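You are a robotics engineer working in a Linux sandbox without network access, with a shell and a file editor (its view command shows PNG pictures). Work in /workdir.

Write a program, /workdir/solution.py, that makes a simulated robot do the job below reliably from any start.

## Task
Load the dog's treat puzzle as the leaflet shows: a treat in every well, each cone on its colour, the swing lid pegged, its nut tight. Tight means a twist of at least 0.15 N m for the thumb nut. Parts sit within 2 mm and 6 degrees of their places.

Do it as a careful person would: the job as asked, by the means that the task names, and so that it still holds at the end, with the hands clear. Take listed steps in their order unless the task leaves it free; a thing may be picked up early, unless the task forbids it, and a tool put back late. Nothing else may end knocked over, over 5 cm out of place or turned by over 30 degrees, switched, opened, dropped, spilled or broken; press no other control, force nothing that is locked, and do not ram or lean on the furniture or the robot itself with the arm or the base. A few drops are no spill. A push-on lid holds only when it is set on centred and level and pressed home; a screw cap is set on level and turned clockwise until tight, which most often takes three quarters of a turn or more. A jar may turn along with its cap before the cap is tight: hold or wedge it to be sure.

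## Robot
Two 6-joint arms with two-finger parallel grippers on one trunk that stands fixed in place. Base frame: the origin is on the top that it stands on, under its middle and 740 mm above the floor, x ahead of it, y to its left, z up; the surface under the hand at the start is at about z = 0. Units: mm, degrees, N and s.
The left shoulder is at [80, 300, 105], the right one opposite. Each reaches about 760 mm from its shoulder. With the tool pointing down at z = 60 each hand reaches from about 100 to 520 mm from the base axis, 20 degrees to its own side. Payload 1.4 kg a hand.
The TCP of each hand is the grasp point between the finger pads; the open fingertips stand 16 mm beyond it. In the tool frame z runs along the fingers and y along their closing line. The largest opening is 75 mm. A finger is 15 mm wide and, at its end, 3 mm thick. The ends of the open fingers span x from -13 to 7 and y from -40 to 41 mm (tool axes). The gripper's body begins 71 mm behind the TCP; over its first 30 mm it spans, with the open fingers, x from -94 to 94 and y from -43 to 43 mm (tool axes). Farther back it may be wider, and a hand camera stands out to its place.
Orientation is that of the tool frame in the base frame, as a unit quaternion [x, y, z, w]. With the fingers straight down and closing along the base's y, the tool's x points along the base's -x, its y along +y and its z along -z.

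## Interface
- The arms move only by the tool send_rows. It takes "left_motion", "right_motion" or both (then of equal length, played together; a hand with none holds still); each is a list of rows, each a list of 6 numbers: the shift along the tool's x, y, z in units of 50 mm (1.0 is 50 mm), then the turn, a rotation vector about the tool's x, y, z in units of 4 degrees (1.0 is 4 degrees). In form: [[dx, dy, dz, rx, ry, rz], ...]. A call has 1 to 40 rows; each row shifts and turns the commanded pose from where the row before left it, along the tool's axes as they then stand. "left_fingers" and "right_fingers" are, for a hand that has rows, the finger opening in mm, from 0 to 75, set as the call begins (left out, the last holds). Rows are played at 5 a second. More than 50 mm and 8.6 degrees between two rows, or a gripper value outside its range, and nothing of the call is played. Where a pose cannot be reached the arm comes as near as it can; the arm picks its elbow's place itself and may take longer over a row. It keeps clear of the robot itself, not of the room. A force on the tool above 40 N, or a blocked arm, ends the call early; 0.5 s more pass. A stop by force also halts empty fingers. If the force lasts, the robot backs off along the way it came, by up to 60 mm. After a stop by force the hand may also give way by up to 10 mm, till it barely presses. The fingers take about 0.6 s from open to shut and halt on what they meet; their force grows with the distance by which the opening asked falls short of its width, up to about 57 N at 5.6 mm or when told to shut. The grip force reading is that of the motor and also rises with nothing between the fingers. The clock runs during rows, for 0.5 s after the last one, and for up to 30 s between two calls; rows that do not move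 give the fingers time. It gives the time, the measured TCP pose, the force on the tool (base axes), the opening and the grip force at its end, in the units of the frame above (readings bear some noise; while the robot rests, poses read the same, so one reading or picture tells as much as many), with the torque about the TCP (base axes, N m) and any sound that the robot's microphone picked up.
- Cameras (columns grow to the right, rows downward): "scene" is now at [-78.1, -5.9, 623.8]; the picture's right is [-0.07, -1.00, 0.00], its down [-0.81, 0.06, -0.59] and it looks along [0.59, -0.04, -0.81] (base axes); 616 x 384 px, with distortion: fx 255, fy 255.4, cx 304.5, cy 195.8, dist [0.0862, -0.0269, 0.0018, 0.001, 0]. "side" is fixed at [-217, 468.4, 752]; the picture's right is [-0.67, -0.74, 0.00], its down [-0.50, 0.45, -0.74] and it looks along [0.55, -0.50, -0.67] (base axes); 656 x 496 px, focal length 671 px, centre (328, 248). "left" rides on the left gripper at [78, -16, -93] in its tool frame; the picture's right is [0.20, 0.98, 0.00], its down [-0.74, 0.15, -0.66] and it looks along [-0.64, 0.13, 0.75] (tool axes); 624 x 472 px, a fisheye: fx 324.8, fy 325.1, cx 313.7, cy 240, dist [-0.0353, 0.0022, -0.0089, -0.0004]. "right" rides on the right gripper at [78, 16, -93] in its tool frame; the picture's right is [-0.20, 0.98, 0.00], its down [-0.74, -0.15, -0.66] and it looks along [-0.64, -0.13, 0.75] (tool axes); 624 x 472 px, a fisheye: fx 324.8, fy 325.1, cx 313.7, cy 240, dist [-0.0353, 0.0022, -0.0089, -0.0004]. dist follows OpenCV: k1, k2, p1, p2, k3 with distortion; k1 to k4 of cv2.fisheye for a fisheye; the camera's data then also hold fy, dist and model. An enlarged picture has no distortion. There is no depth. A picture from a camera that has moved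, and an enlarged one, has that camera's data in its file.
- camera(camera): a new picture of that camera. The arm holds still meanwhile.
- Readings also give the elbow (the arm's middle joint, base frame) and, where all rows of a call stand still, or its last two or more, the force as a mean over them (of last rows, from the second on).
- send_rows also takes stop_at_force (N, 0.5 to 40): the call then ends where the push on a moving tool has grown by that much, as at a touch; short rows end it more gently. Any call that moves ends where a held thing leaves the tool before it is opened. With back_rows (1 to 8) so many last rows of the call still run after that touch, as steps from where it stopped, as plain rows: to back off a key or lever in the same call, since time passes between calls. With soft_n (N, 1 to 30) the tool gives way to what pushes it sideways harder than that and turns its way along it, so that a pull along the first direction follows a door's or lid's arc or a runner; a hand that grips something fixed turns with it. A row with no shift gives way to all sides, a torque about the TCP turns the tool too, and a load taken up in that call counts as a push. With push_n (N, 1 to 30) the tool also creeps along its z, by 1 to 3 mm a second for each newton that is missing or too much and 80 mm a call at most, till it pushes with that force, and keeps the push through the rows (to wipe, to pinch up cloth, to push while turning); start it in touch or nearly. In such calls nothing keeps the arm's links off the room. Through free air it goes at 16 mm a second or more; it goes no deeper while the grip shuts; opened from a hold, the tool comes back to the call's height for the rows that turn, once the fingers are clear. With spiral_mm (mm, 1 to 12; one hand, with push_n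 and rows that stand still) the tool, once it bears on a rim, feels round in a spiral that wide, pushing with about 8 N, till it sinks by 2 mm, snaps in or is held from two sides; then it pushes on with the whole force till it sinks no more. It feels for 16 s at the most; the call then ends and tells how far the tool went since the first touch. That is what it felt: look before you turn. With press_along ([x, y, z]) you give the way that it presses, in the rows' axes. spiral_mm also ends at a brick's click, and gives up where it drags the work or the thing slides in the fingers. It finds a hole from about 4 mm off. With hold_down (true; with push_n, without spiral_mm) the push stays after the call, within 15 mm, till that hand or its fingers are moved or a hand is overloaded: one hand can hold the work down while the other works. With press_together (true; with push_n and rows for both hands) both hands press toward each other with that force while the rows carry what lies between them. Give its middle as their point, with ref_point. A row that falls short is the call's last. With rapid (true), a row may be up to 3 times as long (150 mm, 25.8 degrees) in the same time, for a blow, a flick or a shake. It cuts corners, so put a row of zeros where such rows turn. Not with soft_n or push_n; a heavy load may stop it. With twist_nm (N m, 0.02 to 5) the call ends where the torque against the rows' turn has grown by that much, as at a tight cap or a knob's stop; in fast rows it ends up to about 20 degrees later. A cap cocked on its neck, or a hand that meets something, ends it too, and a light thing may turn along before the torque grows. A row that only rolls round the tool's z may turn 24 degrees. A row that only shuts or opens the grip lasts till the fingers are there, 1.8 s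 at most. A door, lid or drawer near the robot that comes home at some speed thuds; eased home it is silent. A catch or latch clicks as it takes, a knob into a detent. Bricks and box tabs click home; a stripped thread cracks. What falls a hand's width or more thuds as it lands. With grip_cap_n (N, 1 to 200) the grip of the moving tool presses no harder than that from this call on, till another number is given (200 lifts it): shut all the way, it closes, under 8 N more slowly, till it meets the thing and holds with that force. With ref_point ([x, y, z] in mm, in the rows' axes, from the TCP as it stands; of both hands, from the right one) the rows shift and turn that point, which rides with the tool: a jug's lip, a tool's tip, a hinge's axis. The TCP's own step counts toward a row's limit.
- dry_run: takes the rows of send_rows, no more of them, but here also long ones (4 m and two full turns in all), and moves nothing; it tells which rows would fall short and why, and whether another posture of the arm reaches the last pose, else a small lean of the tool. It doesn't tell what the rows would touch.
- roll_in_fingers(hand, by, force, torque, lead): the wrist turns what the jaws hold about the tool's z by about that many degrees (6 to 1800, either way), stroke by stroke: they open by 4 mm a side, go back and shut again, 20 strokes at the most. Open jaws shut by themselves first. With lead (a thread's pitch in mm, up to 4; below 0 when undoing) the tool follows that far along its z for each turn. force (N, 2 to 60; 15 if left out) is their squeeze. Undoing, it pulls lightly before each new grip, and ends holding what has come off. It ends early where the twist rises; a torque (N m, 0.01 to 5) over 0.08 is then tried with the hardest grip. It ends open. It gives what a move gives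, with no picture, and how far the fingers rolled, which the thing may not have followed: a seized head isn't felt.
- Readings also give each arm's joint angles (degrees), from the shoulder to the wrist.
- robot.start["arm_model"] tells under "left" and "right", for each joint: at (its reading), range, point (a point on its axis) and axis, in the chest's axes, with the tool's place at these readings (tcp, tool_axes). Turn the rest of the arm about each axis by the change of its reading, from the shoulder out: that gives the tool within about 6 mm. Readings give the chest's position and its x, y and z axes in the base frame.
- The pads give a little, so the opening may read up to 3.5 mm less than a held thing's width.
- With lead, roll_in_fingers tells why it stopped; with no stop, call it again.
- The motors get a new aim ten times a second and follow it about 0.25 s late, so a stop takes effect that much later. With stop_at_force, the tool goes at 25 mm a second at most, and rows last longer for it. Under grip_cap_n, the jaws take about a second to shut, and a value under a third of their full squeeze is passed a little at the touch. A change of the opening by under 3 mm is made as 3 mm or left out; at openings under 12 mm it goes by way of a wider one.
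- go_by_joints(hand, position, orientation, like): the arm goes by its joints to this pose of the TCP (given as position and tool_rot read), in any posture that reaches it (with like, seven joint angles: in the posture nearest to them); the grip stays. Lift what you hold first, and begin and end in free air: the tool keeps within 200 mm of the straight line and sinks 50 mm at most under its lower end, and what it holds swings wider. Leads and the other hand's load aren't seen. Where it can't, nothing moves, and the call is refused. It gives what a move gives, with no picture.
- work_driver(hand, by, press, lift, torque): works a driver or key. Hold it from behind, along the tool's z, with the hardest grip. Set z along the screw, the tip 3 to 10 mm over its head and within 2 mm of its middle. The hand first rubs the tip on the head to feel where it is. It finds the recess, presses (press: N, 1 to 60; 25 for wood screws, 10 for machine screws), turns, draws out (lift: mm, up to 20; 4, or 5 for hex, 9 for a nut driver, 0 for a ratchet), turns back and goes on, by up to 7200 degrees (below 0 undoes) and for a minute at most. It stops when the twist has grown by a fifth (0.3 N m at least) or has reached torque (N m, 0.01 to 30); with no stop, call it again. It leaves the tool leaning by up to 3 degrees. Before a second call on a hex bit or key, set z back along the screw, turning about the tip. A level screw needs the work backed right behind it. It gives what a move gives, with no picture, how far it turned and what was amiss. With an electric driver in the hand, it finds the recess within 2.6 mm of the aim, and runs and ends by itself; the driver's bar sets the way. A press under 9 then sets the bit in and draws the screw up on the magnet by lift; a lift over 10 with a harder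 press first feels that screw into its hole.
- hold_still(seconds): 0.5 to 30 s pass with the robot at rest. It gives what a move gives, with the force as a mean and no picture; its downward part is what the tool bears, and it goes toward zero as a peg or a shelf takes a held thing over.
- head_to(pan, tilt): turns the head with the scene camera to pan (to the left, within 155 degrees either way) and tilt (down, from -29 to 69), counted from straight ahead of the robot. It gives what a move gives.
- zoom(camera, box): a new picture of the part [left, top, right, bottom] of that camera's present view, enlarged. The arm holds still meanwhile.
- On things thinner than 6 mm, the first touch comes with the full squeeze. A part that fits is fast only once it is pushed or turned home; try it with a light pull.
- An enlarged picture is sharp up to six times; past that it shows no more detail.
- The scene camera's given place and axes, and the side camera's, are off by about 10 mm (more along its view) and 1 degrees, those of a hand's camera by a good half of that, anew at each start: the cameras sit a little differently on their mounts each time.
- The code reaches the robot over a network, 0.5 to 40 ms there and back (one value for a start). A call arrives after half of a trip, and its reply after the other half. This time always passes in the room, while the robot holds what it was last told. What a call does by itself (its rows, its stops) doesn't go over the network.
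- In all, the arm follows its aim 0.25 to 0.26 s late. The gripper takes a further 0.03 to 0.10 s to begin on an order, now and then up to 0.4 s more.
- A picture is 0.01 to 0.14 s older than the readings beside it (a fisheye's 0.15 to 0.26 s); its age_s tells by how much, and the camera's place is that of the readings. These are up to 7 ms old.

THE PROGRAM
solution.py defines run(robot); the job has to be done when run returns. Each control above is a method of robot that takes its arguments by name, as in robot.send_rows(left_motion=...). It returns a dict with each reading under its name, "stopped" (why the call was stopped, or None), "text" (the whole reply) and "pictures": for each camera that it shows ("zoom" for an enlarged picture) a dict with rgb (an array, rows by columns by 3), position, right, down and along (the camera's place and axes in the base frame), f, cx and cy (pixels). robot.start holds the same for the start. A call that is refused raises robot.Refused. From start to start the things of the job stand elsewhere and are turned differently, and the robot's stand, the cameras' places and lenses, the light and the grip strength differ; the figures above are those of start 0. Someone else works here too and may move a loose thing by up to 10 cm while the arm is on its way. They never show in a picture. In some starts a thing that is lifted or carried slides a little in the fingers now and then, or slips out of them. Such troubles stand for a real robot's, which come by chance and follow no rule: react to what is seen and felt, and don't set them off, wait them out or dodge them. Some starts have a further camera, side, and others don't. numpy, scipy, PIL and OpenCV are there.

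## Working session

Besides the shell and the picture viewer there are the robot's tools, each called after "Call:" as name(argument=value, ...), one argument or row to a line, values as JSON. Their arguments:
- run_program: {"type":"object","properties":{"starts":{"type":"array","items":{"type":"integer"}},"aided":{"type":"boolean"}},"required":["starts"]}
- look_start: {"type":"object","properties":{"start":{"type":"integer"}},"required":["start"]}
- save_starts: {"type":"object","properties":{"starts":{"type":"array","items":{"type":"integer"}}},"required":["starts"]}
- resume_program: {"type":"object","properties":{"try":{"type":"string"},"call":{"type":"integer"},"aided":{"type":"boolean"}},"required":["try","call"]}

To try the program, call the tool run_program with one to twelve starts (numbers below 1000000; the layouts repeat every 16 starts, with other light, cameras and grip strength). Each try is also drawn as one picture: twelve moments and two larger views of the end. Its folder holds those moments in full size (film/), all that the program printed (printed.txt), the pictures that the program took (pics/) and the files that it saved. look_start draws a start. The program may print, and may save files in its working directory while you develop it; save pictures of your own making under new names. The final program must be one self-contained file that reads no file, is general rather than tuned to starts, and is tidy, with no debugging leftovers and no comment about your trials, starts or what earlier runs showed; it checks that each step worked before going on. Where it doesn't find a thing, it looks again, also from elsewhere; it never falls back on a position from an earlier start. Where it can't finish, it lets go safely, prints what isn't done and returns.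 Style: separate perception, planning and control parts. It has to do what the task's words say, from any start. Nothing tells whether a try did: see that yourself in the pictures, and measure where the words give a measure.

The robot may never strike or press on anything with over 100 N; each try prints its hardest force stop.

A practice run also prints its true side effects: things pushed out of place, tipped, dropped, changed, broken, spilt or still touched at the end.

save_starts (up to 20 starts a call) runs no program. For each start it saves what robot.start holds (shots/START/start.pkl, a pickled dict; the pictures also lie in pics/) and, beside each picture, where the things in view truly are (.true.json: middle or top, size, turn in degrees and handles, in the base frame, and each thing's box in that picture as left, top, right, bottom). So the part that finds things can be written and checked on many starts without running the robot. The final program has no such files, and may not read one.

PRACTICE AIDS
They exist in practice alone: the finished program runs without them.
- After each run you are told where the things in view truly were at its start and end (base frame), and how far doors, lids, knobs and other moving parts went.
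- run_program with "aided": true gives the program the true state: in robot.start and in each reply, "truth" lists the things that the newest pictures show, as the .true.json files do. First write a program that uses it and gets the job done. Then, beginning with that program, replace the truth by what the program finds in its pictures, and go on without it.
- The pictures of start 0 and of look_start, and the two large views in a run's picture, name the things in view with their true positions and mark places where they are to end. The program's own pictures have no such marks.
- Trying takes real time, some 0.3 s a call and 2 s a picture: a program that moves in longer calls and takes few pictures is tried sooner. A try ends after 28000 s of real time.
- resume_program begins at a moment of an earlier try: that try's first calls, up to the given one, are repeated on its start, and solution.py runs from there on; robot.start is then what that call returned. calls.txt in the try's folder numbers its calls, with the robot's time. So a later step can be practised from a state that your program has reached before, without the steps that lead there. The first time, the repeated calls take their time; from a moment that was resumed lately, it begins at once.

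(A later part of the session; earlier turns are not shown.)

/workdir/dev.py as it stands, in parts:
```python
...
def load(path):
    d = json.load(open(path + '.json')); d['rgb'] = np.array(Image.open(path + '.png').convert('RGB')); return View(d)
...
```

```bash
cd /workdir; cat prog/e_control.py
```

```text
# ======================================================================================================================
# Control
# ======================================================================================================================

DITHER = np.outer((-1) ** np.arange(12) * np.linspace(1, 0, 12, endpoint=False), [0.7, 0.6, -0.8, 1.0, 1.5, 1.5])
FRICTION_LAG = np.array([0.2, 0.3, 0.15, 0.3, 0.35, 0.3])
MOST_TRIM = 1.5         # by which a joint can sag under its command
HELD_UP = 3.5           # by which the tool trails its aim when it has met something
BEARING_DOWN = 10.0     # by which the aim lies under the tool to make the soft arm press
PARK_BEARING = 75.0
CAMERA_PLACE = np.array([77.6, -16.1, -93.3])   # in the frame of the left tool


class Setback(Exception):
    """A step did not go as expected; the table has to be looked at again."""


class OutOfReach(Setback):
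    """An arm fell short of its aim."""


def box_around(pixels, size, spare):
    low, high = pixels.min(0) - spare, pixels.max(0) + spare
    middle, half = np.clip((low + high) / 2, 0, size), np.maximum((high - low) / 2, 55)
    return [int(edge) for edge in np.r_[np.maximum(middle - half, 0), np.minimum(middle + half, size)]]


class Arm:
    """Moves one arm to true poses. Its joints sag and stick, so every aim is checked against the readings."""

    def __init__(self, robot, side, table):
        self.robot, self.side, self.table = robot, side, table
        self.model = Kinematics(robot.start, side)
        self.bias = np.zeros(3)                 # to be added to the tool's position as it is read
        self._note(robot.start)
        self.lens = View(robot.start["pictures"][side])
        self.mount = inv(self.reading) @ self.lens.pose
        self.mount[:3, 3] = CAMERA_PLACE * [1, self.model.outward, 1]
        self._refine(self.lens, 1.0)
        self.command, self.trim = self.joints, np.zeros(6)
        self.held, self.hold = None, None       # the kind in the fingers, and its pose in the tool's frame
        self.parked = None

    def _note(self, reply):
        rotation = Rotation.from_quat(reply[self.side + "_tool_rot"]).as_rotvec(degrees=True)
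        self.reading = shift(reply[self.side + "_position"] + self.bias) @ turn(rotation)
        self.joints = self.model.inverse(self.reading)
        self.width = reply[self.side + "_gripper_width"]

    def _refine(self, view, gain):
        """Corrects the reading of the tool by the place of its camera, which is read more truly."""
        error = view.eye - (self.reading @ self.mount)[:3, 3]
        self.bias, self.reading = self.bias + gain * error, shift(error) @ self.reading
        self.joints = self.model.inverse(self.reading)

    @property
    def pose(self):
        return self.model.pose(self.joints)

    @property
    def points(self):
        load = [] if self.held is None else [apply(self.hold, self.held.points[::4])]
        return np.vstack([hand_points(self.width), *load])

    # --------------------------------------------------------------------------------------------------------- moving

    def _rows(self, path):
        poses = self.model.forward(np.vstack([self.command, path]))
        steps = inv(poses[:-1]) @ poses[1:]
        return np.c_[steps[:, :3, 3] / 50, rotation_of(steps) / 4]

    def _send(self, rows, opening=None, **options):
        if opening is not None:
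            options[self.side + "_fingers"] = float(np.clip(opening, 0, WIDEST))
        reply = self.robot.send_rows(**{self.side + "_motion": rows.tolist()}, **options)
        self.parked = None
        self._note(reply)
        return reply

    def play(self, path, **options):
        """Commands the joint angles, one to a row. True if that ended at a torque given among the options."""
        for start in range(0, len(path), 40):
            part = path[start:start + 40]
            reply = self._send(self._rows(part), **options)
            self.command = part[-1]
            if reply["stopped"] or "out of reach" in reply["text"]:
                self.command, self.trim = self.joints, np.zeros(6)
                if "torque" in str(reply["stopped"]):
                    return True
                if reply["stopped"]:
                    raise Setback(f"the {self.side} arm was stopped: {reply['stopped']}")
                raise OutOfReach(f"the {self.side} arm fell short of its aim")
        return False

    def follow(self, joints, step=28.0, swing=6.0, **options):
        """Passes through the joint angles in rows of at most step mm and swing degrees, and comes to rest."""
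        way = np.vstack([self.command, joints + self.trim])
        rows = self._rows(way[1:])
        lengths = [norm(rows[:, :3]) * 50 / step, norm(rows[:, 3:]) * 4 / swing, abs(np.diff(way, axis=0)).max(1) / 7]
        run = np.r_[0, np.cumsum(np.max(lengths, 0) + 1e-6)]
        at = np.linspace(0, run[-1], int(run[-1]) + 2)[1:]
        return self.play(np.array([np.interp(np.r_[at, at[-1]], run, column) for column in way.T]).T, **options)

    def line(self, pose, step=12.0):
        """Goes straight to the pose, leading each joint by as much as its friction holds it back."""
        first = self.model.pose(self.command - self.trim)
        joints = self.model.joints(between(first, pose, 2 + int(norm(gap(pose, first)[:3]) / 10)))
        self.follow(joints + FRICTION_LAG * np.clip((joints - self.joints) / 0.6, -1, 1), step)

    def settle(self, pose, within):
        """Comes to rest at the pose. A fading dither shakes the joints out of their friction."""
        aim, trim, above = self.model.joints(pose), self.trim, np.inf
        if norm(gap(pose, self.pose)) > 6:
            self.line(pose)
        for gain in (0.9, 0.6, 0.5, 0.4):
            self.play(aim + self.trim + np.vstack([DITHER, np.zeros((2, 6))]))
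            before, above = above, self.pose[2, 3] - pose[2, 3]
            if above > 1.5 * HELD_UP and abs(above - before) < 2.5:
                self.command, self.trim = self.joints + trim, trim
                raise Setback(f"the {self.side} hand has met something")
            wanted = self.trim + gain * (aim - self.joints)
            self.trim = np.clip(wanted, -MOST_TRIM, MOST_TRIM)
            self.command = self.command - (wanted - self.trim)
            if norm(gap(pose, self.pose)[:3] * [1, 1, 0.5]) < within:
                break

    def lower(self, pose, stage=9.0, free_to=0.0, way=UP):
        """Goes down to the pose in stages, from that way, and gives up where it is held up. Returns the height left.

        A further push tells that from friction. It steers against drift in free air, down to free_to over the pose."""
        height, steer = self.pose[2, 3] - pose[2, 3], np.zeros(3)
        for z in np.linspace(height, 0, 2 + int(abs(height) / stage))[1:]:
            aim = shift(z * way / way[2]) @ pose
            self.line(shift(steer) @ aim, step=5.0)
            miss = gap(self.pose, aim)[:3]
            if miss[2] > HELD_UP:
                steer[2] -= 3.0
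                self.line(shift(steer) @ aim, step=5.0)
                if self.pose[2, 3] - aim[2, 3] > miss[2] - 1.4:
                    return z + miss[2]
            if z >= free_to:
                steer[:2] = np.clip(steer[:2] - 0.8 * miss[:2], -1.5, 1.5)
        return self.pose[2, 3] - pose[2, 3]

    def rise(self, straight=0.0, tries_left=3):
        """Goes up by so much without turning, and on to travelling height."""
        try:
            if straight:
                self.line(eased(self.model, shift(straight * UP) @ self.pose[None])[0], step=7.0)
            top = eased(self.model, self.pose[None], self.points)[0]
            if top[2, 3] > self.pose[2, 3] + 3:
                self.follow(self._slope(self.pose, top))
        except OutOfReach:
            if not (tries_left and self._edge_away()):
                raise
            self.rise(tries_left=tries_left - 1)

    def _edge_away(self):
        """Draws the hand slantwise up and away from the robot's body; False if no way is free."""
        ways = unit(lathed([(1, 2), (1, 1), (2, 1)], 8))
        for way in ways[np.argsort(ways @ self.pose[:3, 2])]:
            path = self.model.joints(shift(np.outer([10, 20, 30], way)) @ self.pose)
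            if self._reaches(path):
                self.follow(path, step=7.0)
                return True
        return False

    def _reaches(self, path):
        reply = self.robot.dry_run(**{self.side + "_motion": self._rows(path + self.trim).tolist()})
        return "fall short" not in reply["text"]

    def _slope(self, first, last):
        return self.model.joints(eased(self.model, between(first, last, 6)))

    def _route(self, pose):
        ends = eased(self.model, np.array([self.pose, pose]), self.points)
        return plan_crossing(self.model, *ends, self.points, self.table.walls())

    def cross(self, pose, **options):
        """Goes at travelling height to the pose, or to above it."""
        self.rise()
        self.follow(self._route(pose), **options)
        if abs(self.command - self.trim - self.joints).max() > MOST_TRIM:
            self.command = self.joints + self.trim

    def hover(self, pose, within):
        """Crosses to the pose, comes down to it and settles there."""
        self.cross(pose)
        self.follow(self._slope(self.pose, pose), step=16.0)
        self.settle(eased(self.model, pose[None])[0], within)

    def choose(self, tools, cost, purpose, before=lambda tool: tool):
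        """The index of the most promising tool pose to which the robot's body leaves a way, best with some to spare."""
        for spare, index in product((4.0, 0.0), by_promise(tools, cost)):
            tool = tools[index]
            route = self._route(before(tool))
            slope = self._slope(self.model.pose(route[-1]), before(tool))
            ends = shift(np.outer([0, spare], unit((self.model.base - tool[:3, 3]) * [1, 1, 0]))) @ tool
            if self._reaches(np.vstack([route[::-1 - len(route) // 30][::-1], slope, self.model.joints(ends)])):
                return index
        raise Setback(f"the {self.side} arm has no way to {purpose}")

    def park(self, bearing=PARK_BEARING):
        if self.parked != bearing:
            self.cross(self.model.polar(bearing * self.model.outward, 240, 195.0, tilt=10.0))
            self.parked = bearing

    # -------------------------------------------------------------------------------------------------------- fingers

    def set_fingers(self, opening, rows=3, **options):
        self.play(np.tile(self.command, (rows, 1)), opening=opening, **options)

    def grip(self, kind, hold):
        self.set_fingers(0, rows=3 + max(3, int((self.width - kind.width) / 3)), grip_cap_n=kind.squeeze)
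        self.held, self.hold = kind, hold
        if not self.holding():
            self.let_go(JAW_PLAY)
            raise Setback(f"the fingers did not close on the {kind.name}")

    def holding(self):
        return self.held is not None and -6 < self.width - self.held.width < 4.5

    def let_go(self, play):
        kind, self.held = self.held, None
        self.set_fingers(max(self.width, kind.width) + 2 * play)

    def feel_in(self, radius):
        """Presses down and searches in a spiral for the way in."""
        self._send(np.zeros((3, 6)), push_n=6, spiral_mm=radius, press_along=(-UP @ self.pose[:3, :3]).tolist())
        self.command = self.joints + self.trim

    def _nearest(self, poses):
        return norm(rotation_of(inv(self.pose) @ poses)).argmin()

    def twist(self, stroke, torque, swing):
        """Turns on through a stroke, bearing down so that the board stays put. True if the torque is reached."""
        pressing = shift(0, 0, -BEARING_DOWN) @ stroke[self._nearest(stroke):]
        self.line(pressing[0], step=4.0)
        if self.follow(self.model.joints(pressing), swing=swing, twist_nm=torque):
            return True
        self.line(stroke[-1], step=4.0)
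        return False

    def turn_back(self, stroke):
        self.follow(self.model.joints(stroke[self._nearest(stroke)::-1]), swing=7.0)
        self.settle(stroke[0], within=1.2)

    # --------------------------------------------------------------------------------------------------------- camera

    def raw_look(self, points=None):
        """A picture with its pose as the robot reads it; enlarged, if points are given that it is to show."""
        if points is None:
            view = View(self.robot.camera(camera=self.side)["pictures"][self.side])
        else:
            camera = self.pose @ self.mount @ self.model.camera_slip
            box = box_around(self.lens.pixels(apply(self.lens.pose @ inv(camera), points)), self.lens.size, 25)
            view = View(self.robot.zoom(camera=self.side, box=box)["pictures"]["zoom"])
        self._refine(view, 0.25)
        return view

    def look(self, points=None):
        """The same with its true pose."""
        view = self.raw_look(points)
        view.pose = self.model.camera(self.joints, view.pose)
        return view

    def hidden(self, view, load=True):
        """The mask of what the fingers, and what they hold, cover in a picture."""
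        solids = [apply(self.pose, finger(side, self.width)[k:k + 18]) for side in (-1, 1) for k in (0, 12, 24)]
        if load and self.held is not None:
            solids += [apply(self.pose @ self.hold, solid) for solid in self.held.solids]
        return view.cover(solids, grow=round(0.8 * view.scale(self.pose[:3, 3])))


class Body:
    """The two arms, of which one works at a time, and the head."""

    def __init__(self, robot, table):
        self.robot = robot
        self.arms = {side: Arm(robot, side, table) for side in ("left", "right")}
        self.models = {side: arm.model for side, arm in self.arms.items()}
        self.head_lens, self.head_error = None, np.eye(4)

    def use(self, side):
        """That arm, with the other one out of its way."""
        for other, arm in self.arms.items():
            if other != side and arm.parked != PARK_BEARING:
                arm.park()
        return self.arms[side]

    def nearest_arm(self, point):
        return self.use(min(self.models, key=lambda side: self.models[side].radius(point)))

    def park(self, bearing=PARK_BEARING):
        for arm in sorted(self.arms.values(), key=lambda arm: arm.parked is not None):
            arm.park(bearing)

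    def face_table(self):
        self.robot.head_to(pan=0, tilt=62)

    def look(self, points=None):
        """A picture of the head's camera; enlarged, if points are given that it is to show."""
        if points is None:
            view = self.head_lens = View(self.robot.camera(camera="scene")["pictures"]["scene"])
        else:
            box = box_around(self.head_lens.pixels(points), self.head_lens.size, 0)
            view = View(self.robot.zoom(camera="scene", box=box)["pictures"]["zoom"])
        view.pose = self.head_error @ view.pose
        return view
```

```bash
cd /workdir; cat prog/f_lookout.py prog/g_job.py
```

```text
# ======================================================================================================================
# Looking: where perception and control together keep the map of the table up to date
# ======================================================================================================================

TABLE_BOX = (-60, 760, -640, 660)
BOARD_BOX = (40, 600, -400, 450)
TILES = [[[x, y, 0] for x in xs for y in ys]
         for xs in ((-30, 300), (220, 560)) for ys in ((-620, -130), (-240, 260), (150, 640))]


class Lookout:
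    def __init__(self, body, table):
        self.body, self.table = body, table

    def get_bearings(self, first_view):
        """Brings both arms and the head's camera into one frame, by way of the board."""
        body, table = self.body, self.table
        table.feet = [model.base for model in body.models.values()]
        table.board = search_board(first_view, BOARD_BOX)
        table.leaflet, table.trays = search_furniture(first_view, TABLE_BOX, table.board)
        body.face_table()
        seen = self.board_from_head()
        for _ in range(4):
            boards = [self.calibrate(body.use(side)) for side in body.arms]
            before, seen = seen, self.board_from_head()
            if norm(gap(seen, before)[[0, 1, 5]]) < 6:
                break
        else:
            raise Setback("the board does not stay still")
        table.board = between(*boards, 2)[0]
        for model, board in zip(body.models.values(), boards):
            model.stand = table.board @ inv(board) @ model.stand
        table.feet = [apply(model.stand, model.base) for model in body.models.values()]
        body.head_error = table.board @ inv(seen)
        table.leaflet, table.trays = search_furniture(body.look(), TABLE_BOX, table.board)

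    def calibrate(self, arm):
        """Finds the errors of an arm and its camera from its latest looks at the board, once these agree."""
        table, sightings, views, poses = self.table, [], [], []
        for _ in range(4 * SIGHTINGS):
            poses = poses or list(plan_sightings(arm.model, arm.lens, arm.mount, table))
            pose = eased(arm.model, poses.pop()[None], arm.points)[0]
            arm.cross(pose, opening=WIDEST)
            arm.settle(pose, within=10)
            view = arm.raw_look()
            views.append(view)
            seen = locate_board(view, table.board, UNKNOWN)
            if seen is None:
                continue
            if norm(gap(seen, table.board)[:2]) > 45:
                poses, sightings = [], []
            table.board = levelled(seen)
            sightings.append((arm.joints, view.pose, inv(view.pose) @ seen))
            if len(sightings) >= SIGHTINGS:
                tip_rays = view.rays(find_fingertips(views, arm.mount)) @ view.pose[:3, :3]
                board, misfit = arm.model.calibrate(sightings[-SIGHTINGS:], tip_rays)
                if misfit < 2:
                    return board
        raise Setback(f"the {arm.side} camera could not be calibrated on the board")

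    # ------------------------------------------------------------------------------------------------ the whole table

    def board_from_head(self):
        self.body.park()
        for attempt in range(4):
            view = self.body.look()
            rough = search_board(view, BOARD_BOX) if attempt % 2 else self.table.board
            view = self.body.look(apply(rough, [[x, y, 0] for x in (-150, 150) for y in (-105, 105)]))
            seen = locate_board(view, rough, UNKNOWN, cargo=self.table.cargo())
            if seen is not None:
                return seen
        raise Setback("the board is not in sight")

    def survey(self):
        """Maps the loose things anew."""
        self.table.board, self.table.loose = levelled(self.board_from_head()), []
        self.look_over_table()

    def search(self):
        """Looks for what the survey has missed: with the arms elsewhere, and with the hands' cameras."""
        self.body.park(15.0)
        self.look_over_table()
        for side in self.body.arms:
            arm = self.body.use(side)
            for pose in plan_search(arm.model):
                arm.cross(pose, opening=WIDEST)
                self.take_stock(arm.look())

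    def look_over_table(self):
        self.take_stock(self.body.look(), [LID])
        for tile in TILES:
            self.take_stock(self.body.look(tile))

    def take_stock(self, view, kinds=PARTS):
        for kind in kinds:
            for readings in find_parts(view, kind, self.table.level):
                agreement, pose = readings[0]
                self.table.note(Thing(kind, pose, 12 * max(0.0, 0.75 - agreement)))

    # ---------------------------------------------------------------------------------------------- from close at hand

    def see_board(self, arm):
        """A picture of the hand's camera and the board's pose in it."""
        view = arm.look()
        board = locate_board(view, self.table.board, ON_LEVEL, arm.hidden(view), self.table.cargo())
        if board is None:
            raise Setback("the board is not where it was")
        self.table.board = levelled(board)
        return view, board

    def find_thing(self, arm, thing):
        """Makes out how a thing lies that the map has only roughly."""
        view, kind = arm.look(), thing.kind
        guesses = [(0.6, thing.pose)]
        for readings in find_parts(view, kind, self.table.level):
            if apart(Thing(kind, readings[0][1]).middle, thing.middle) < 22:
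                guesses += [reading for lean in kind.rests
                            for reading in [r for r in readings if abs(lean_of(r[1]) - lean) < 1][:2]]
        guesses = [pose for _, pose in sorted(guesses, key=lambda reading: -reading[0])]
        view = view if kind is LID else arm.look(apply(guesses[0], kind.points))
        self._update(thing, locate_resting(view, kind, guesses, arm.hidden(view)), 25)
        thing.pose = lifted(view, thing)

    def see_thing(self, arm, thing):
        """Measures the pose of a thing that lies just under the hand."""
        view = arm.look(None if thing.kind is LID else thing.points)
        self._update(thing, locate_resting(view, thing.kind, [thing.pose], arm.hidden(view)), 8)

    @staticmethod
    def _update(thing, pose, within):
        if pose is None or apart(Thing(thing.kind, pose).middle, thing.middle) > within:
            raise Setback(f"the {thing.kind.name} is not where it was seen")
        thing.pose = aligned(thing.kind, pose, thing.pose)

    def see_load(self, arm):
        """Measures how the part lies in the fingers."""
        kind = arm.held
        if not arm.holding():
            raise Setback(f"the {kind.name} has slipped out of the fingers")
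        view = arm.look(None if kind is LID else apply(arm.pose @ arm.hold, kind.points))
        expected = arm.pose @ arm.hold
        pose = locate_held(view, kind, expected, arm.pose @ shift(0, 0, FINGERTIP - BITE), arm.hidden(view, load=False))
        if pose is None:
            raise Setback(f"the {kind.name} cannot be made out in the fingers")
        arm.hold = inv(arm.pose) @ aligned(kind, pose, expected)

    def see_place(self, arm, place):
        """The pose of a place at the level of the board, and how far its mouth is off that."""
        view, board = self.see_board(arm)
        aside = lid_offset(view, place, board, arm.hidden(view)) if place.kind is PEG else np.zeros(3)
        return place.pose(board, 0), aside

    def inspect(self, arm, place):
        """Whether the place, which the hand is above, holds its part as it should."""
        view, board = self.see_board(arm)
        kind, home = place.kind, place.pose(board)
        if kind is not LID:
            view = arm.look(apply(home, np.vstack([kind.body.points, kind.body.points + 12 * UP])))
        if kind is TREAT:
            return well_is_filled(view, place, board)
        pose = locate_placed(view, place, board, arm.hidden(view))
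        return pose is not None and place.holds(aligned(kind, pose, home), board)


# ======================================================================================================================
# The job
# ======================================================================================================================

HOVER = 4.5         # of a part over its place while the camera centres it
OVERSHOOT = 1.5     # by which the aim lies under a part's seat
FLEX = 1.2          # by which a hand that presses reads lower than it is
SPIRALS = (4, 5, 6)     # radii within which a part feels for its way in, one after the other
SNUG, TIGHT = 0.25, 0.6     # N m at which the nut has met the spacer, and to which it is then drawn up
SETBACKS = 8        # in a row, after which a step is given up


class Job:
    def __init__(self, robot):
        self.robot = robot
        self.troubles = Setback, robot.Refused, ValueError, cv2.error   # the last two: a picture with nothing to go by
        self.steps = leaflet_steps()
        self.table = Table(sum(self.steps, []))
        self.body = Body(robot, self.table)
        self.lookout = Lookout(self.body, self.table)

    # --------------------------------------------------------------------------------------------------------- taking

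    def choose_grasp(self, arm, move):
        """The tool's pose in the frame of the thing."""
        thing = move.thing
        options, cost = ways_to_take(arm.model, self.table, thing)
        purpose = f"take the {thing.kind.name}"
        return options[arm.choose(thing.pose @ options, cost + move.onward[:, None], purpose, partial(approach, thing))]

    def take(self, arm, move):
        """Takes the thing; False if it turns out to lie otherwise than the move was planned for."""
        thing, kind, lean = move.thing, move.thing.kind, lean_of(move.thing.pose)
        self.table.letdowns.append((arm.side, thing))
        plain = arm.model.radius(thing.middle) >= NEAR_FOOT and not thing.doubt
        look = thing.pose @ self.choose_grasp(arm, move) if plain else plan_look(arm.model, thing.middle)
        arm.cross(look, opening=kind.width + 2 * JAW_PLAY)
        self.lookout.find_thing(arm, thing)
        if abs(lean_of(thing.pose) - lean) > 30:
            return False
        grasp = self.choose_grasp(arm, move)
        arm.hover(approach(thing, thing.pose @ grasp), within=2)
        self.lookout.see_thing(arm, thing)
        tool = thing.pose @ grasp
        if arm.lower(tool, stage=12, way=-tool[:3, 2]) > 1.5 * HELD_UP:
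            raise Setback(f"the fingers met something beside the {kind.name}")
        hold = inv(arm.pose) @ thing.pose
        hold[1, 3] = -hold[1, 2] * kind.waist
        arm.grip(kind, hold)
        self.table.remove(thing)
        arm.rise(straight=40 if self.table.level(thing.middle) >= BOARD_TOP else 22)
        return True

    # -------------------------------------------------------------------------------------------------------- placing

    def choose_heading(self, arm, place):
        """How the load is to be turned at its place. The nut needs room to turn on from there."""
        turns = headings(place.kind)
        cost = rate_placing(arm.model, self.table, place, turns @ inv(arm.hold))
        if place.thread:
            cost = cost + sum(weight * np.isinf(np.roll(cost, steps)) for steps, weight in ((1, 4), (2, 1)))
        tools = place.pose(self.table.board, place.release) @ turns @ inv(arm.hold)
        return turns[arm.choose(tools, cost, f"bring the {place.kind.name} to its place")]

    def bring(self, arm, place):
        """Carries the load to just over the mouth of its place.

        Returns the tool's pose with the load at the level of the board, and how far the mouth is off that."""
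        for _ in range(3):
            heading, board, hold = self.choose_heading(arm, place), self.table.board, arm.hold
            arm.cross(place.pose(board, place.entry) @ heading @ inv(hold))
            self.lookout.see_load(arm)
            target, aside = self.lookout.see_place(arm, place)
            if norm(gap(self.table.board, board)) < 10 and norm(gap(arm.hold, hold)) < 6:
                break
        for attempt in range(7):
            aim = shift(aside + (place.entry + HOVER) * UP) @ target @ heading @ inv(arm.hold)
            miss = gap(aim @ arm.hold, arm.pose @ arm.hold)[:3]
            if attempt and norm(miss * [1, 1, 0.2]) < place.leeway + 0.1 * (attempt - 1):
                break
            if attempt == 0 or norm(miss) > 8:
                arm.hover(aim, within=1.2)
            else:
                arm.settle(aim, within=0.8)
            self.lookout.see_load(arm)
            target = place.pose(self.lookout.see_board(arm)[1], 0)
        return target @ heading @ inv(arm.hold), aside

    def insert(self, arm, place, tool, aside):
        """Lowers the load into its place, feeling for the way where it is held up."""
        depth = place.entry - place.release
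        if norm(aside) > 1.2:
            if arm.lower(shift(aside + (place.entry - 7) * UP) @ tool, free_to=7) > HELD_UP:
                raise Setback("the peg missed the hole in the lid")
            arm.line(shift((place.entry - 7) * UP) @ tool, step=2.0)
        home = shift(0, 0, place.release - OVERSHOOT) @ tool
        left, limit = arm.lower(home, free_to=depth + OVERSHOOT) - OVERSHOOT, min(depth / 2, 0.6 * HELD_UP)
        for radius in SPIRALS:
            if left > limit:
                arm.feel_in(radius)
                left = arm.lower(shift(*gap(arm.pose, home)[:2], 0) @ home, free_to=np.inf) - OVERSHOOT
                limit = min(depth / 2 - FLEX, HELD_UP)
        if left > limit or norm(gap(arm.pose, home)[:2]) > max(SPIRALS) + 1:
            raise Setback(f"the {place.kind.name} does not go into its place")

    def start_thread(self, arm, place):
        nut = place.pose(self.table.board)
        nut[:3, 3] = (arm.pose @ arm.hold)[:3, 3]
        stroke = plan_stroke(arm.model, self.table, place, inv(nut) @ arm.pose)
        if len(stroke):
            arm.twist(nut @ stroke, SNUG, swing=4.0)

    def put(self, arm, place):
        kind = place.kind
        for tries_left in (2, 1, 0):
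            try:
                tool, aside = self.bring(arm, place)
                if kind is not TREAT:
                    self.insert(arm, place, tool, aside)
                break
            except Setback:
                if not tries_left or not arm.holding():
                    raise
                self.withdraw(arm)
        try:
            if place.thread:
                self.start_thread(arm, place)
        finally:
            arm.let_go(NUT_PLAY if place.thread else 3.0)
        self.withdraw(arm)
        place.filled = self.lookout.inspect(arm, place)
        if not place.filled:
            raise Setback(f"the {kind.name} does not sit in its place")

    def tighten(self, place):
        """Screws the nut down stroke by stroke till it meets the spacer, and draws it up."""
        home = replace(place, seat=place.seat - place.thread, thread=0.0)
        side, stroke = plan_tightening(self.body.models, self.table, home)
        if len(stroke) < 5:
            raise Setback("no arm can turn the thumb nut")
        arm, above = self.body.use(side), shift(0, 0, place.thread + NUT.height + 4)
        arm.cross(above @ home.pose(self.table.board) @ stroke[0], opening=NUT.width + 2 * NUT_PLAY)
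        for _ in range(2):
            arm.hover(above @ home.pose(self.lookout.see_board(arm)[1]) @ stroke[0], within=1.5)
        if arm.lower(home.pose(self.table.board) @ stroke[0], stage=12) > HELD_UP:
            raise Setback("the fingers met something beside the thumb nut")
        for _ in range(0, int(360 * (place.thread / THREAD_PITCH + 2)), STROKE_STEP * (len(stroke) - 1)):
            nut = home.pose(self.lookout.see_board(arm)[1])
            arm.turn_back(nut @ stroke)
            arm.grip(NUT, inv(arm.pose) @ nut)
            try:
                tight = arm.twist(nut @ stroke, SNUG, swing=6.0) and arm.twist(nut @ stroke, TIGHT, swing=1.5)
            finally:
                arm.let_go(NUT_PLAY)
            if tight:
                break
        self.withdraw(arm)
        if not tight or not self.lookout.inspect(arm, home):
            raise Setback("the thumb nut is not tight")
        place.seat, place.thread = home.seat, home.thread

    @staticmethod
    def withdraw(arm):
        """Goes straight up till the hand and its load are free of whatever they may be in or around."""
        arm.rise(straight=np.clip(TRAVEL_HEIGHT - 5 - apply(arm.pose, arm.points)[:, 2].min(), 0, 45))

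    def set_down(self, arm, spots):
        """Sets the load down on the first of the spots that suits the arm."""
        kind = arm.held
        with suppress(Setback):
            self.lookout.see_load(arm)
        tools, cost = rate_setting_down(arm.model, self.table, kind, arm.hold, spots)
        tool = tools[arm.choose(tools, cost, f"set the {kind.name} down")]
        arm.hover(shift(0, 0, 14) @ tool, within=2)
        arm.lower(shift(0, 0, -OVERSHOOT) @ tool)
        self.table.loose.append(Thing(kind, arm.pose @ arm.hold))
        arm.let_go(3.0)
        self.withdraw(arm)

    # ------------------------------------------------------------------------------------------------------ the whole

    def advance(self, places):
        """Makes one move toward filling one of the places."""
        move = plan_move(self.body.models, self.table, places)
        if move is None or self.table.distrust(move.side, move.thing) > 4.5:
            self.lookout.search()
            move = plan_move(self.body.models, self.table, places)
        if move is None:
            raise Setback(f"no {places[0].kind.name} is in sight and in reach")
        arm = self.body.use(move.side)
        if not self.take(arm, move):
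            return
        if move.spot is None:
            self.put(arm, move.place)
        else:
            self.set_down(arm, [move.spot])

    def free_hands(self):
        for arm in self.body.arms.values():
            if arm.parked is None:
                arm.held = arm.held if arm.holding() else None
                self.withdraw(arm)
            if arm.held is not None:
                self.set_down(arm, free_spots(self.table, arm.held))

    def recover(self, places):
        """Empties the hands and looks at everything again. What is seen at one of the places may have fallen in."""
        self.free_hands()
        self.lookout.survey()
        for place in places:
            thing = self.table.thing_at(place)
            if thing is not None:
                arm = self.body.nearest_arm(thing.middle)
                arm.cross(plan_look(arm.model, thing.middle), opening=WIDEST)
                place.filled = self.lookout.inspect(arm, place)
                thing.pose = place.pose(self.table.board)
                if place.filled:
                    self.table.loose.remove(thing)

    def do_step(self, step):
        setbacks, troubled = 0, False
        while places := [place for place in step if not place.done]:
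            try:
                if troubled:
                    self.recover(places)
                elif places[0].filled:
                    self.tighten(places[0])
                else:
                    self.advance(places)
                troubled = False
            except self.troubles:
                setbacks, troubled = setbacks + 1, True
                if setbacks >= SETBACKS + len(step) - len(places):
                    raise

    def prepare(self):
        for tries_left in (2, 1, 0):
            try:
                self.lookout.get_bearings(View(self.robot.start["pictures"]["scene"]))
                return self.lookout.survey()
            except self.troubles:
                if not tries_left:
                    raise

    def work(self):
        for step in self.steps:
            self.do_step(step)

    def leave(self):
        """Sets down what a hand still holds, if need be straight below it, and takes the hands out of the way."""
        for arm in self.body.arms.values():
            if arm.held is not None:
                with suppress(*self.troubles):
                    self.free_hands()
            with suppress(*self.troubles):
                if arm.held is not None:
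                    arm.lower(shift(0, 0, -apply(arm.pose, arm.points)[:, 2].min()) @ arm.pose)
                    arm.let_go(3.0)
                    self.withdraw(arm)
        with suppress(*self.troubles):
            self.body.park()

    def report(self):
        undone = [f"{place.kind.name} {'not tight' if place.filled else 'not in its place'}"
                  for place in self.table.places if not place.done]
        print("Not done: " + ", ".join(undone) + "." if undone else "The puzzle is loaded.")


def run(robot):
    job = Job(robot)
    try:
        job.prepare()
        job.work()
    except job.troubles as trouble:
        print(f"Giving up: {trouble}.")
    finally:
        job.leave()
        job.report()
```

```bash
cd /workdir; cat devtail.py; cat dev.py | head -80; cat ed.py; PYTHONPATH=.:$PYTHONPATH python3 - <<'E'
import pickle,numpy as np
s=pickle.load(open('shots/87/start.pkl','rb'))
m=s['arm_model']['right']
for k in m: print(k,m[k])
print(s['right_joint angles'] if 'right_joint angles' in s else s.keys())
E
```

```text
# ---- development tracing (not part of the final program)
import zlib as _zl, pickle as _pk, time as _tm, traceback as _tb
np.set_printoptions(precision=1, suppress=True, linewidth=200)
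_LOG = open('trace.txt', 'w'); _S = dict(n=0, t=0, calls=0, fits=[], job=None)
def _log(*a): print('[%d %.0fs]' % (_S['calls'], _S['t']), *a, file=_LOG, flush=True)
class _Spy:
    def __init__(s, r): s._r = r; s.start = r.start; s.Refused = r.Refused
    def __getattr__(s, k):
        def call(**kw):
            r = getattr(s._r, k)(**kw); _S['calls'] += 1; _S['t'] = r.get('time_s', _S['t'])
            if k == 'send_rows': _S['reply'] = r
            if 'sound' in r['text'] or 'heard' in r['text']: _log('SOUND', [l for l in r['text'].split('\n') if 'sound' in l or 'heard' in l])
            if r.get('truth'): _S['truth'] = r['truth']
            if r.get('stopped') or k in ('roll_in_fingers',) or 'spiral_mm' in kw or any(w in r['text'] for w in ('short', 'itself', 'of reach')):
                _log(k, '|', ' '.join(l for l in r['text'].split('\n') if not l.startswith(('left_', 'right_', 'chest', 'head', 'time')))[:500])
            return r
        return call
_vi = View.__init__
def _vinit(s, p): _vi(s, p); s.call = _S['calls']
View.__init__ = _vinit
def _wrap(owner, name, show):
    f = getattr(owner, name) if owner else globals()[name]
    def g(*a, **k):
        out = f(*a, **k)
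        m = show(out, *a, **k)
        if m is not None: _log(name, m)
        return out
    setattr(owner, name, g) if owner else globals().__setitem__(name, g)
def _fit(out, view, kind, guess, spread, reach, hidden=None, pivot=None):
    _S['last'] = _S.get('last', [])[-30:] + [out]; _S['nfit'] = _S.get('nfit', 0) + 1
    _S['fits'].append(dict(call=view.call, cam=view.pose, kind=kind.name, nsolids=len(kind.solids), guess=guess, pose=out.pose, share=out.share, edges=out.edges, spread=spread, reach=reach, pivot=pivot,
                           hidden=None if hidden is None else _zl.compress(np.packbits(hidden).tobytes())))
def _q(pose):
    n = _S.pop('nfit', 1); f = [x for x in _S['last'] if x.pose is pose] or [max(_S['last'][-n:], key=lambda x: x.merit)]
    return '%sq=%.2f/%d/%d' % ('NONE ' if pose is None else '', f[0].share, f[0].edges, n)
def _g(k, o, g): return '' if o is None else gap(aligned(k, o, g), g)
_wrap(None, 'fit', _fit)
_wrap(None, 'locate_board', lambda o, v, g, *a, **k: '%s %s' % (_q(o), '' if o is None else gap(o, g)))
_wrap(None, 'locate_resting', lambda o, v, k, g, *a, **kw: '%s %s %s at %s lean %s' % (k.name, _q(o), _g(k, o, g[0]), o is not None and o[:3, 3], o is not None and round(lean_of(o))))
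_wrap(None, 'locate_held', lambda o, v, k, g, p, *a: '%s %s %s' % (k.name, _q(o), '' if o is None else _g(k, inv(p) @ o, inv(p) @ g)))
_wrap(None, 'locate_placed', lambda o, v, p, b, *a: '%s %s %s' % (p.kind.name, _q(o), '' if o is None else _g(p.kind, inv(b) @ o, p.pose(np.eye(4)))))
def _well(o, v, p, b):
    m, r, a = (v.cover([apply(p.pose(b, 0), lathed([(WELL_RADIUS + more, 0)]))]) for more in (0, 1.5, 4.5)); im = cv2.GaussianBlur(v.image, (0, 0), 1); br = im[..., 0] > 1.3 * im[..., 2] + 5
    c = np.argwhere(m & (br > .5))[:, ::-1]
    return '%.2f %.3f off %s' % (br[m].mean(), br[a & ~r].mean(), len(c) and (v.on_level(c.mean(0), BOARD_TOP - 8.5) - p.pose(b)[:3, 3])[:2])
_wrap(None, 'well_is_filled', _well)
_wrap(None, 'lid_offset', lambda o, *a: '%s %s' % (o, _q(1)))
_wrap(None, 'plan_move', lambda m, *a: m and '==== %s %s from %s to %s cost %.1f' % (m.side, m.thing.kind.name, m.thing.pose[:3, 3], m.place.xy if m.spot is None else m.spot[:3, 3], m.cost))
_wrap(Kinematics, 'calibrate', lambda o, s, *a: 'misfit %.2f board %s %.1f dq %s slip %s stand %s' % (o[1], o[0][:3, 3], yaw_of(o[0]), s.offsets, gap(s.camera_slip, np.eye(4)), gap(s.stand, np.eye(4))))
_wrap(Arm, 'settle', lambda o, s, p, within=0: '%s trim %s' % (gap(p, s.pose), s.trim) if within < 5 else None)
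_wrap(Arm, 'lower', lambda o, s, p, **k: 'left %.1f %s' % (o, gap(p, s.pose)[:2]))
_wrap(Arm, 'grip', lambda o, s, k, h: 'width %.1f hold %s tilt %.0f q %s' % (s.width, h[:3, 3], 180 - lean_of(s.pose), s.joints.round()))
def _stock(o, s, *a): return ' '.join('%s(%.0f,%.0f|%.1f%s)' % (t.kind.name, *t.middle[:2], t.doubt, '' if lean_of(t.pose) < 5 else '|L%d' % lean_of(t.pose)) for t in s.table.loose)
_wrap(Lookout, 'survey', _stock); _wrap(Lookout, 'search', _stock)
_wrap(Lookout, 'inspect', lambda o, *a: str(o))
_wrap(Lookout, 'get_bearings', lambda o, s, *a: 'board %s %.1f trays %s leaflet %s err %s' % (s.table.board[:2, 3], yaw_of(s.table.board), [t[:2, 3].tolist() for t in s.table.trays], s.table.leaflet[:2, 3], gap(s.body.head_error, np.eye(4))))
_si = Setback.__init__
def _sinit(s, *a): _si(s, *a); _log('SETBACK', *a)
Setback.__init__ = _sinit
def _loud(name):
    f = getattr(Job, name)
    def g(*a, **k):
        try: return f(*a, **k)
        except (ValueError, cv2.error): _log('SETBACK ERROR', _tb.format_exc()); raise
    setattr(Job, name, g)
for _n in ('recover', 'tighten', 'advance', 'free_hands'): _loud(_n)
_ji = Job.__init__
def _jinit(s, r): _ji(s, r); _S['job'] = s
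Job.__init__ = _jinit
import io as _io, base64 as _b64, zlib as _zl
_KINDS = {k.name: k for k in PARTS + (BOARD,)}
class _Out(_pk.Pickler):
    def persistent_id(s, o):
        if isinstance(o, Kind): return ('kind', o.name)
        if isinstance(o, _Spy): return ('robot', 0)
        if _S['job'] is not None and o is _S['job'].troubles: return ('big', (1,))
        if isinstance(o, np.ndarray) and o.size > 100000: return ('big', o.shape)
        if isinstance(o, type) and globals().get(o.__name__) is o and o.__module__ == Job.__module__: return ('class', o.__name__)
def _save(job):
    b = _io.BytesIO(); _Out(b).dump((job, _S['calls'])); open('ck_%d.pkl' % _S['calls'], 'wb').write(b.getvalue())
def _restore(robot, data):
    class In(_pk.Unpickler):
        def persistent_load(s, p): return _KINDS[p[1]] if p[0] == 'kind' else robot if p[0] == 'robot' else globals()[p[1]] if p[0] == 'class' else np.zeros(p[1], np.float32)
    job, _S['calls'] = In(_io.BytesIO(data)).load(); _S['job'] = job
    return job
_adv = Job.advance
def _advance(s, *a, **k): _save(s); return _adv(s, *a, **k)
Job.advance = _advance
_tig = Job.tighten
def _tighten(s, *a): _save(s); return _tig(s, *a)
Job.tighten = _tighten
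_wrap(None, 'plan_tightening', lambda o, *a: '==== %s %d deg tilt %.0f' % (o[0], 5 * (len(o[1]) - 1), 180 - lean_of(o[1][0])))
_wrap(Arm, 'twist', lambda o, s, st, torque, swing: '%s %.2f at %d/%d %s F %s M %s' % (o, torque, s._nearest(st), len(st) - 1, gap(st[s._nearest(st)], s.pose), _S['reply'][s.side + '_ft_force'], _S['reply'][s.side + '_moment']))
_RESUME = None
_run = run
def _resumed(robot, job): job.troubles = (Setback, robot.Refused, ValueError, cv2.error); job.work(); job.leave(); job.report()
def run(robot):
    robot = _Spy(robot)
    try: _resumed(robot, _restore(robot, _zl.decompress(_b64.b64decode(_RESUME)))) if _RESUME else _run(robot)
    except Exception: _log(_tb.format_exc()); print(_tb.format_exc()[-400:])
    finally: _pk.dump(_S['fits'], open('fits.pkl', 'wb'))
import zlib, glob, json, pickle, sys, time
from PIL import Image
for _f in sorted(glob.glob('/workdir/prog/[a-z]_*.py')): exec(compile(open(_f).read(), _f, 'exec'))
np.set_printoptions(precision=2, suppress=True, linewidth=170)
def load(path):
    d = json.load(open(path + '.json')); d['rgb'] = np.array(Image.open(path + '.png').convert('RGB')); return View(d)
def dots(im, px, c, r=0):
    for p in np.reshape(px, (-1, 2)):
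        if np.abs(p).max() < 5000: cv2.circle(im, tuple(np.round(p).astype(int).tolist()), r, c, -1)
def rect(T, size, n=40):
    t = np.linspace(-1, 1, n); o = np.ones(n)
    return apply(T, np.c_[np.r_[t, t, o, -o] * size[0] / 2, np.r_[o, -o, t, t] * size[1] / 2, np.zeros(4 * n)])
def sheet(ims, cols, name='tmp/m.png'):
    h = max(i.shape[0] for i in ims); w = max(i.shape[1] for i in ims); rows = -(-len(ims) // cols)
    out = np.zeros((rows * h, cols * w, 3), np.uint8)
    for k, i in enumerate(ims): out[k // cols * h:k // cols * h + i.shape[0], k % cols * w:k % cols * w + i.shape[1]] = i
    Image.fromarray(out).save(name)
NAMES = {'round dog treat': 'treat', 'locking peg': 'peg', 'spacer ring': 'spacer', 'red hiding cone': 'red cone', 'green hiding cone': 'green cone', 'yellow hiding cone': 'yellow cone'}
KIND = {k.name: k for k in PARTS + (BOARD,)}
def fitview(run, f):
    v = load(picfile(run, f['call'])); v.pose = f['cam']; return v
def picfile(run, call):
    C = [int(l.split()[0]) for l in open(run + '/calls.txt') if l.split()[-1] in ('camera', 'zoom')]
    P = sorted((p[:-4] for p in glob.glob(run + '/pics/*.png') if '/000_' not in p), key=lambda p: int(p.split('/')[-1].split('_')[0]))
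    return P[C[-len(P):].index(call)]
def fithidden(v, f): return None if f['hidden'] is None else np.unpackbits(np.frombuffer(zlib.decompress(f['hidden']),np.uint8))[:v.size.prod()].reshape(v.size[::-1]) > 0
def overlay(run, f, size=400, pose=None, crop=True):
    v = fitview(run, f); k = KIND[f['kind']]; k = replace(k, solids=k.solids[:f.get('nsolids', 9)]); pose = f['pose'] if pose is None else pose; hid = fithidden(v, f)
    pts = [circle(*c[:4])[0] for c in k.circles] + ([outline(v, pose, k.solids)[0]] if k.solids else [])
    px = v.pixels(apply(pose, np.vstack(pts))); im = np.clip(255 * (v.image / 255) ** .8, 0, 255).astype(np.uint8)
    c = np.clip((px.min(0) + px.max(0)) / 2, 0, v.size); h = min(max(np.ptp(px, axis=0).max() * .85, 30), 312) if crop else 312
    if not crop: c = v.size / 2
    s = size / (2 * h); M = np.float32([[s, 0, size / 2 - s * c[0]], [0, s, size / 2 - s * c[1]]])
    im = cv2.warpAffine(im, M, (size, size), flags=cv2.INTER_CUBIC)
    if hid is not None:
        m = cv2.warpAffine(np.uint8(hid), M, (size, size)); im[(m > 0) & (cv2.erode(m, np.ones((3, 3))) == 0)] = (90, 90, 0)
    found, n = match_edges(v, k, pose, 3, hid)
    dots(im, (px - c) * s + size / 2, (255, 255, 255)); dots(im, (found[:, 3:5] - c) * s + size / 2, (0, 255, 0), 1)
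    cv2.putText(im, '%d %s %.2f' % (f['call'], f['kind'], f['share']), (4, 14), 0, .45, (255, 255, 0), 1); return im
def fits(run): return pickle.load(open(run + '/fits.pkl', 'rb'))
def show(run, calls, cols=4, size=380, kind=None, crop=True):
    F = fits(run); ims = []
    for c in calls:
        c_f = [f for f in F if f['call'] == c and (kind is None or f['kind'] == kind)]
        c_f = [f for f in c_f if f['kind'] == c_f[-1]['kind']]
        ims.append(overlay(run, max(c_f, key=lambda f: f['share'] * f['edges']), size, crop=crop))
    sheet(ims, cols)
import io
def ck(run, n):
    class R: Refused = RuntimeError
    class In(pickle.Unpickler):
        def persistent_load(s, p): return KIND[p[1]] if p[0] == 'kind' else R() if p[0] == 'robot' else globals()[p[1]] if p[0] == 'class' else np.zeros(p[1], np.float32)
    job = In(open("runs/%s/ck_%d.pkl" % (run, n), "rb")).load()[0]
    for m in job.body.models.values(): m.outward = np.sign(m.base[1])
    return job
def cks(run): return sorted(int(p.split('_')[-1][:-4]) for p in glob.glob('runs/%s/ck_*.pkl' % run))
import glob
def rep(a, b, n=1):
    hits = [p for p in glob.glob('/workdir/prog/*.py') + ['/workdir/devtail.py'] if a in open(p).read()]
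    assert len(hits) == 1, (len(hits), a)
    s = open(hits[0]).read(); assert n == 0 or s.count(a) == n, (s.count(a), a)
    open(hits[0], 'w').write(s.replace(a, b))
def cut(a, z, b):
    """replace from a up to (not including) z"""
    hits = [p for p in glob.glob('/workdir/prog/*.py') if a in open(p).read()]
    assert len(hits) == 1, (len(hits), a)
    s = open(hits[0]).read(); assert s.count(a) == 1, a
    i = s.index(a); j = s.index(z, i + len(a)) if z else len(s)
    open(hits[0], 'w').write(s[:i] + b + s[j:])
at [0.4, 23.76, 0.0, 73.6, 80.27, 89.65, 0.4]
range [[-148.0, 173.0], [-88.0, 118.0], [0.0, 0.0], [2.0, 175.0], [-88.0, 88.0], [2.0, 178.0], [-118.0, 118.0]]
point [[60.0, -300.0, -40.9], [80.0, -299.8, 0.0], [80.0, -299.8, 0.0], [186.4, -299.1, 241.7], [437.0, -297.4, 269.8], [479.5, -297.1, 197.5], [441.5, -297.1, 160.6]]
axis [[0.0, 0.0, 1.0], [-0.0069, 1.0, 0.0], [0.0, 0.0, 0.0], [-0.0069, 1.0, 0.0], [-0.0069, 1.0, 0.0], [-0.9991, -0.0069, -0.0414], [0.0414, 0.0065, -0.9991]]
slides [False, False, False, False, False, False, False]
tcp [403.0, -296.3, 27.9]
tool_axes [[-0.9991, 0.0001, -0.0414], [-0.0002, 1.0, 0.0065], [0.0414, 0.0065, -0.9991]]
[0.4, 23.8, 0.0, 73.6, 80.3, 89.6, 0.4]
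```

```bash
cd /workdir; ls runs | tail -25; ls exp | tail; cat exp/e30.py 2>/dev/null | head -60; grep -h "offsets\|calib" runs/046_start*/trace.txt | cut -c1-170 | head -40
```

```text
045_start37
045_start65
045_start66
045_start67
045_start73
045_start80
045_start86
046_start102
046_start103
046_start106
046_start107
046_start108
046_start120
046_start75
046_start76
046_start87
046_start89
046_start90
046_start93
047_start87
048_start87
049_start87
051_start87
052_start87
053_start107
e22.py
e3.py
e30.py
e31.py
e4.py
e5.py
e6.py
e7.py
e8.py
e9.py
_pl = Arm._send
def _send2(s, rows, *a, **k):
    r = _pl(s, rows, *a, **k)
    _log('SEND', s.side, len(rows), 'robot', np.delete(r[s.side + '_joint angles'], 2), 'mine', s.joints, 'bias', s.bias, 'pos', r[s.side + '_position'])
    return r
Arm._send = _send2
_pp = Arm.play
def _play2(s, path, **k):
    _log('PLAY', s.side, 'from', s.command, 'to', path[-1], 'max', path.max(0), 'trim', s.trim)
    return _pp(s, path, **k)
Arm.play = _play2
Job.work = lambda s: None
[26 54s] calibrate misfit 0.58 board [351.3 -81.4  32. ] 172.7 dq [-0.1  0.9 -1.4 -2.  -0.1 -2.3] slip [ 2.3  5.2  2.  -0.4 -0.4 -0.3] stand [ 0.   0.  -3.6  0.1 -0.4  0.
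[49 108s] calibrate misfit 0.56 board [344.2 -80.9  32. ] 172.6 dq [-0.1  0.5 -0.7 -0.8 -0.3 -1.2] slip [ 4.   2.1 -0.9  1.3 -0.   0. ] stand [ 0.  -0.  -7.3 -0.2 -0.8  0
[27 56s] calibrate misfit 0.73 board [288.1 -57.3  32. ] 6.7 dq [-0.1  0.2 -0.7  2.2 -0.5 -0.1] slip [-0.6 -2.1 -2.1 -0.1  0.4 -0.3] stand [  0.    0.  -10.4   0.6  -0.5 
[49 114s] calibrate misfit 0.90 board [265.3 -54.2  32. ] 5.9 dq [ 0.1 -0.   0.7  7.5  0.8 -1.1] slip [-0.8  4.2  3.1  0.  -0.7 -0.1] stand [  0.   -0.  -11.5  -0.6  -0.9
[26 53s] calibrate misfit 0.57 board [358.9  40.9  32. ] -172.9 dq [-0.   0.4 -0.1 -1.7 -1.5  0.9] slip [-4.8 -0.1 -1.8  0.2  0.7  0.1] stand [ 0.   0.  -5.7  0.3 -0.8  0
[54 126s] calibrate misfit 0.69 board [345.8  44.   32. ] -173.1 dq [-0.1  1.4 -0.5  2.3  0.7 -5.2] slip [-1.8  2.9 -4.6  0.4  0.3 -0.2] stand [ 0.  -0.  -9.9 -0.1 -1.7  
[26 57s] calibrate misfit 0.74 board [269.4  -2.6  32. ] 78.3 dq [ 0.   0.7 -0.4  0.3  0.9 -2.2] slip [-2.7  8.7  6.5 -0.3  0.  -0.1] stand [ 0.   0.  -7.5  0.  -1.1  0. 
[48 108s] calibrate misfit 0.57 board [271.1  -5.8  32. ] 78.1 dq [-0.1  0.7 -0.7  0.6  0.1 -2. ] slip [-1.4  2.4 -1.1  0.  -0.2  0.6] stand [ 0.  -0.  -4.6 -0.  -0.3  0.
[29 63s] calibrate misfit 0.58 board [305.4 190.   32. ] 73.1 dq [-0.1  0.1 -1.  -1.1  0.7 -4.2] slip [ 4.3  5.  -9.2 -0.2  0.4  0.2] stand [ 0.   0.  -6.9  0.2 -0.2  0. 
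[51 117s] calibrate misfit 0.52 board [294. 186.  32.] 72.8 dq [-0.3  1.2 -0.2  0.3 -1.2 -3.1] slip [ 0.7 -0.9 -2.1  0.2  0.2  0.1] stand [-0.  -0.  -2.5  0.2 -0.8  0. ]
[76 174s] calibrate misfit 0.52 board [305.8 189.9  32. ] 73.2 dq [-0.1  0.2 -1.3 -0.9  0.8 -4. ] slip [ 4.5  4.9 -9.  -0.2  0.3  0.3] stand [ 0.   0.  -7.1  0.2 -0.2  0.
[98 227s] calibrate misfit 0.52 board [293.1 186.5  32. ] 72.9 dq [-0.3  0.8 -0.4  0.6 -1.3 -3.3] slip [ 1.3 -1.2 -1.9  0.2  0.   0.2] stand [ 0.  -0.  -5.3 -0.  -0.8  0.
[26 54s] calibrate misfit 0.59 board [243.5 -85.4  32. ] -162.0 dq [ 0.   0.6 -0.1 -1.   2.  -1.2] slip [-5.8 -0.6  1.  -0.   0.2 -0. ] stand [ 0.   0.  -4.7  0.1 -1.   0
[48 106s] calibrate misfit 0.51 board [233.4 -88.6  32. ] -162.4 dq [-0.   0.9 -1.   1.5 -0.3  0.2] slip [-1.8 -4.9 -2.8 -0.4  0.7  0.9] stand [  0.   -0.  -10.4  -0.3  -
[26 54s] calibrate misfit 0.53 board [272.7  -3.5  32. ] 78.3 dq [-0.1  0.8 -0.6  0.1  1.  -2.5] slip [ 1.  -0.5 -1.1 -0.1  0.2  0. ] stand [ 0.   0.  -7.1  0.2 -1.   0. 
[48 105s] calibrate misfit 0.55 board [271.2  -5.   32. ] 78.2 dq [-0.1  0.4 -0.8  0.9 -0.  -2.1] slip [ 8.6  1.2  5.7 -0.1  0.1 -0.3] stand [ 0.  -0.  -7.5 -0.2 -0.6  0.
[26 56s] calibrate misfit 0.64 board [368.6 191.   32. ] 68.9 dq [-0.1  0.5 -1.1 -1.2  0.7 -4.1] slip [-3.7  4.7  2.3  0.3  0.2  0.1] stand [ 0.   0.  -4.6  0.1 -0.3  0. 
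[51 118s] calibrate misfit 0.42 board [357.3 187.8  32. ] 68.3 dq [-0.6  0.4 -0.2  0.3 -1.3 -3.3] slip [ 4.3  1.6 -7.9  0.8  0.6 -0.1] stand [ 0.  -0.  -5.5 -0.5 -0.6  0.
[27 58s] calibrate misfit 0.65 board [337.7  17.   32. ] 5.0 dq [-0.1  0.  -0.7  2.5 -0.3  0.4] slip [-7.2 -5.  -4.  -0.   0.3 -0.2] stand [ 0.   0.  -9.8  0.6 -0.2  0. ]
[56 130s] calibrate misfit 0.83 board [319.1  15.6  32. ] 3.9 dq [-0.1  0.4 -1.4  9.2  1.4 -1.2] slip [ 4.6 -1.3  1.7 -0.1 -0.5  0.3] stand [  0.   -0.  -16.1  -0.4  -0.5
[81 184s] calibrate misfit 0.64 board [337.1  16.6  32. ] 4.8 dq [-0.   0.3 -0.7  2.4 -0.4  0.2] slip [-7.1 -5.  -4.   0.   0.3 -0.2] stand [ 0.   0.  -8.8  0.4 -0.5  0. 
[26 56s] calibrate misfit 0.62 board [262.7 -84.3  32. ] -14.3 dq [-0.3  0.5 -0.6  0.5 -1.5 -3.7] slip [-5.2 -6.5  3.1 -0.4  0.5 -0.3] stand [ 0.   0.  -6.5  0.3 -0.6  0.
[48 107s] calibrate misfit 0.63 board [262.8 -79.6  32. ] -14.2 dq [-0.1  0.3 -1.1  1.2 -1.2 -1.3] slip [3.2 2.7 0.9 0.1 0.3 0.5] stand [ 0.  -0.  -9.  -0.3 -0.5  0. ]
[26 54s] calibrate misfit 0.52 board [357.4  40.9  32. ] -173.0 dq [-0.   0.5 -0.4 -1.6 -1.5  0.9] slip [-3.4  1.6  7.3  0.3 -0.1 -0. ] stand [ 0.   0.  -5.6  0.2 -0.8  0
[51 118s] calibrate misfit 0.72 board [344.   42.3  32. ] -173.0 dq [-0.   1.2 -0.5  2.5  0.8 -4.9] slip [-5.6 -3.8  4.2 -0.   0.4  0.7] stand [  0.   -0.  -11.7  -0.3  -
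[29 66s] calibrate misfit 0.68 board [345.  -92.7  32. ] -16.6 dq [-0.   1.2 -0.6  0.4  0.9 -1.1] slip [ 4.6 -4.4 -5.8  0.7 -0.   0.7] stand [ 0.   0.  -5.4  0.1 -1.1  0.
[52 120s] calibrate misfit 0.56 board [347.4 -95.4  32. ] -17.0 dq [ 0.1 -0.  -1.4  1.5  1.3  0.4] slip [ 4.2 -0.7  3.5  0.3 -0.   0.3] stand [ 0.  -0.  -7.5  0.   0.   0
```

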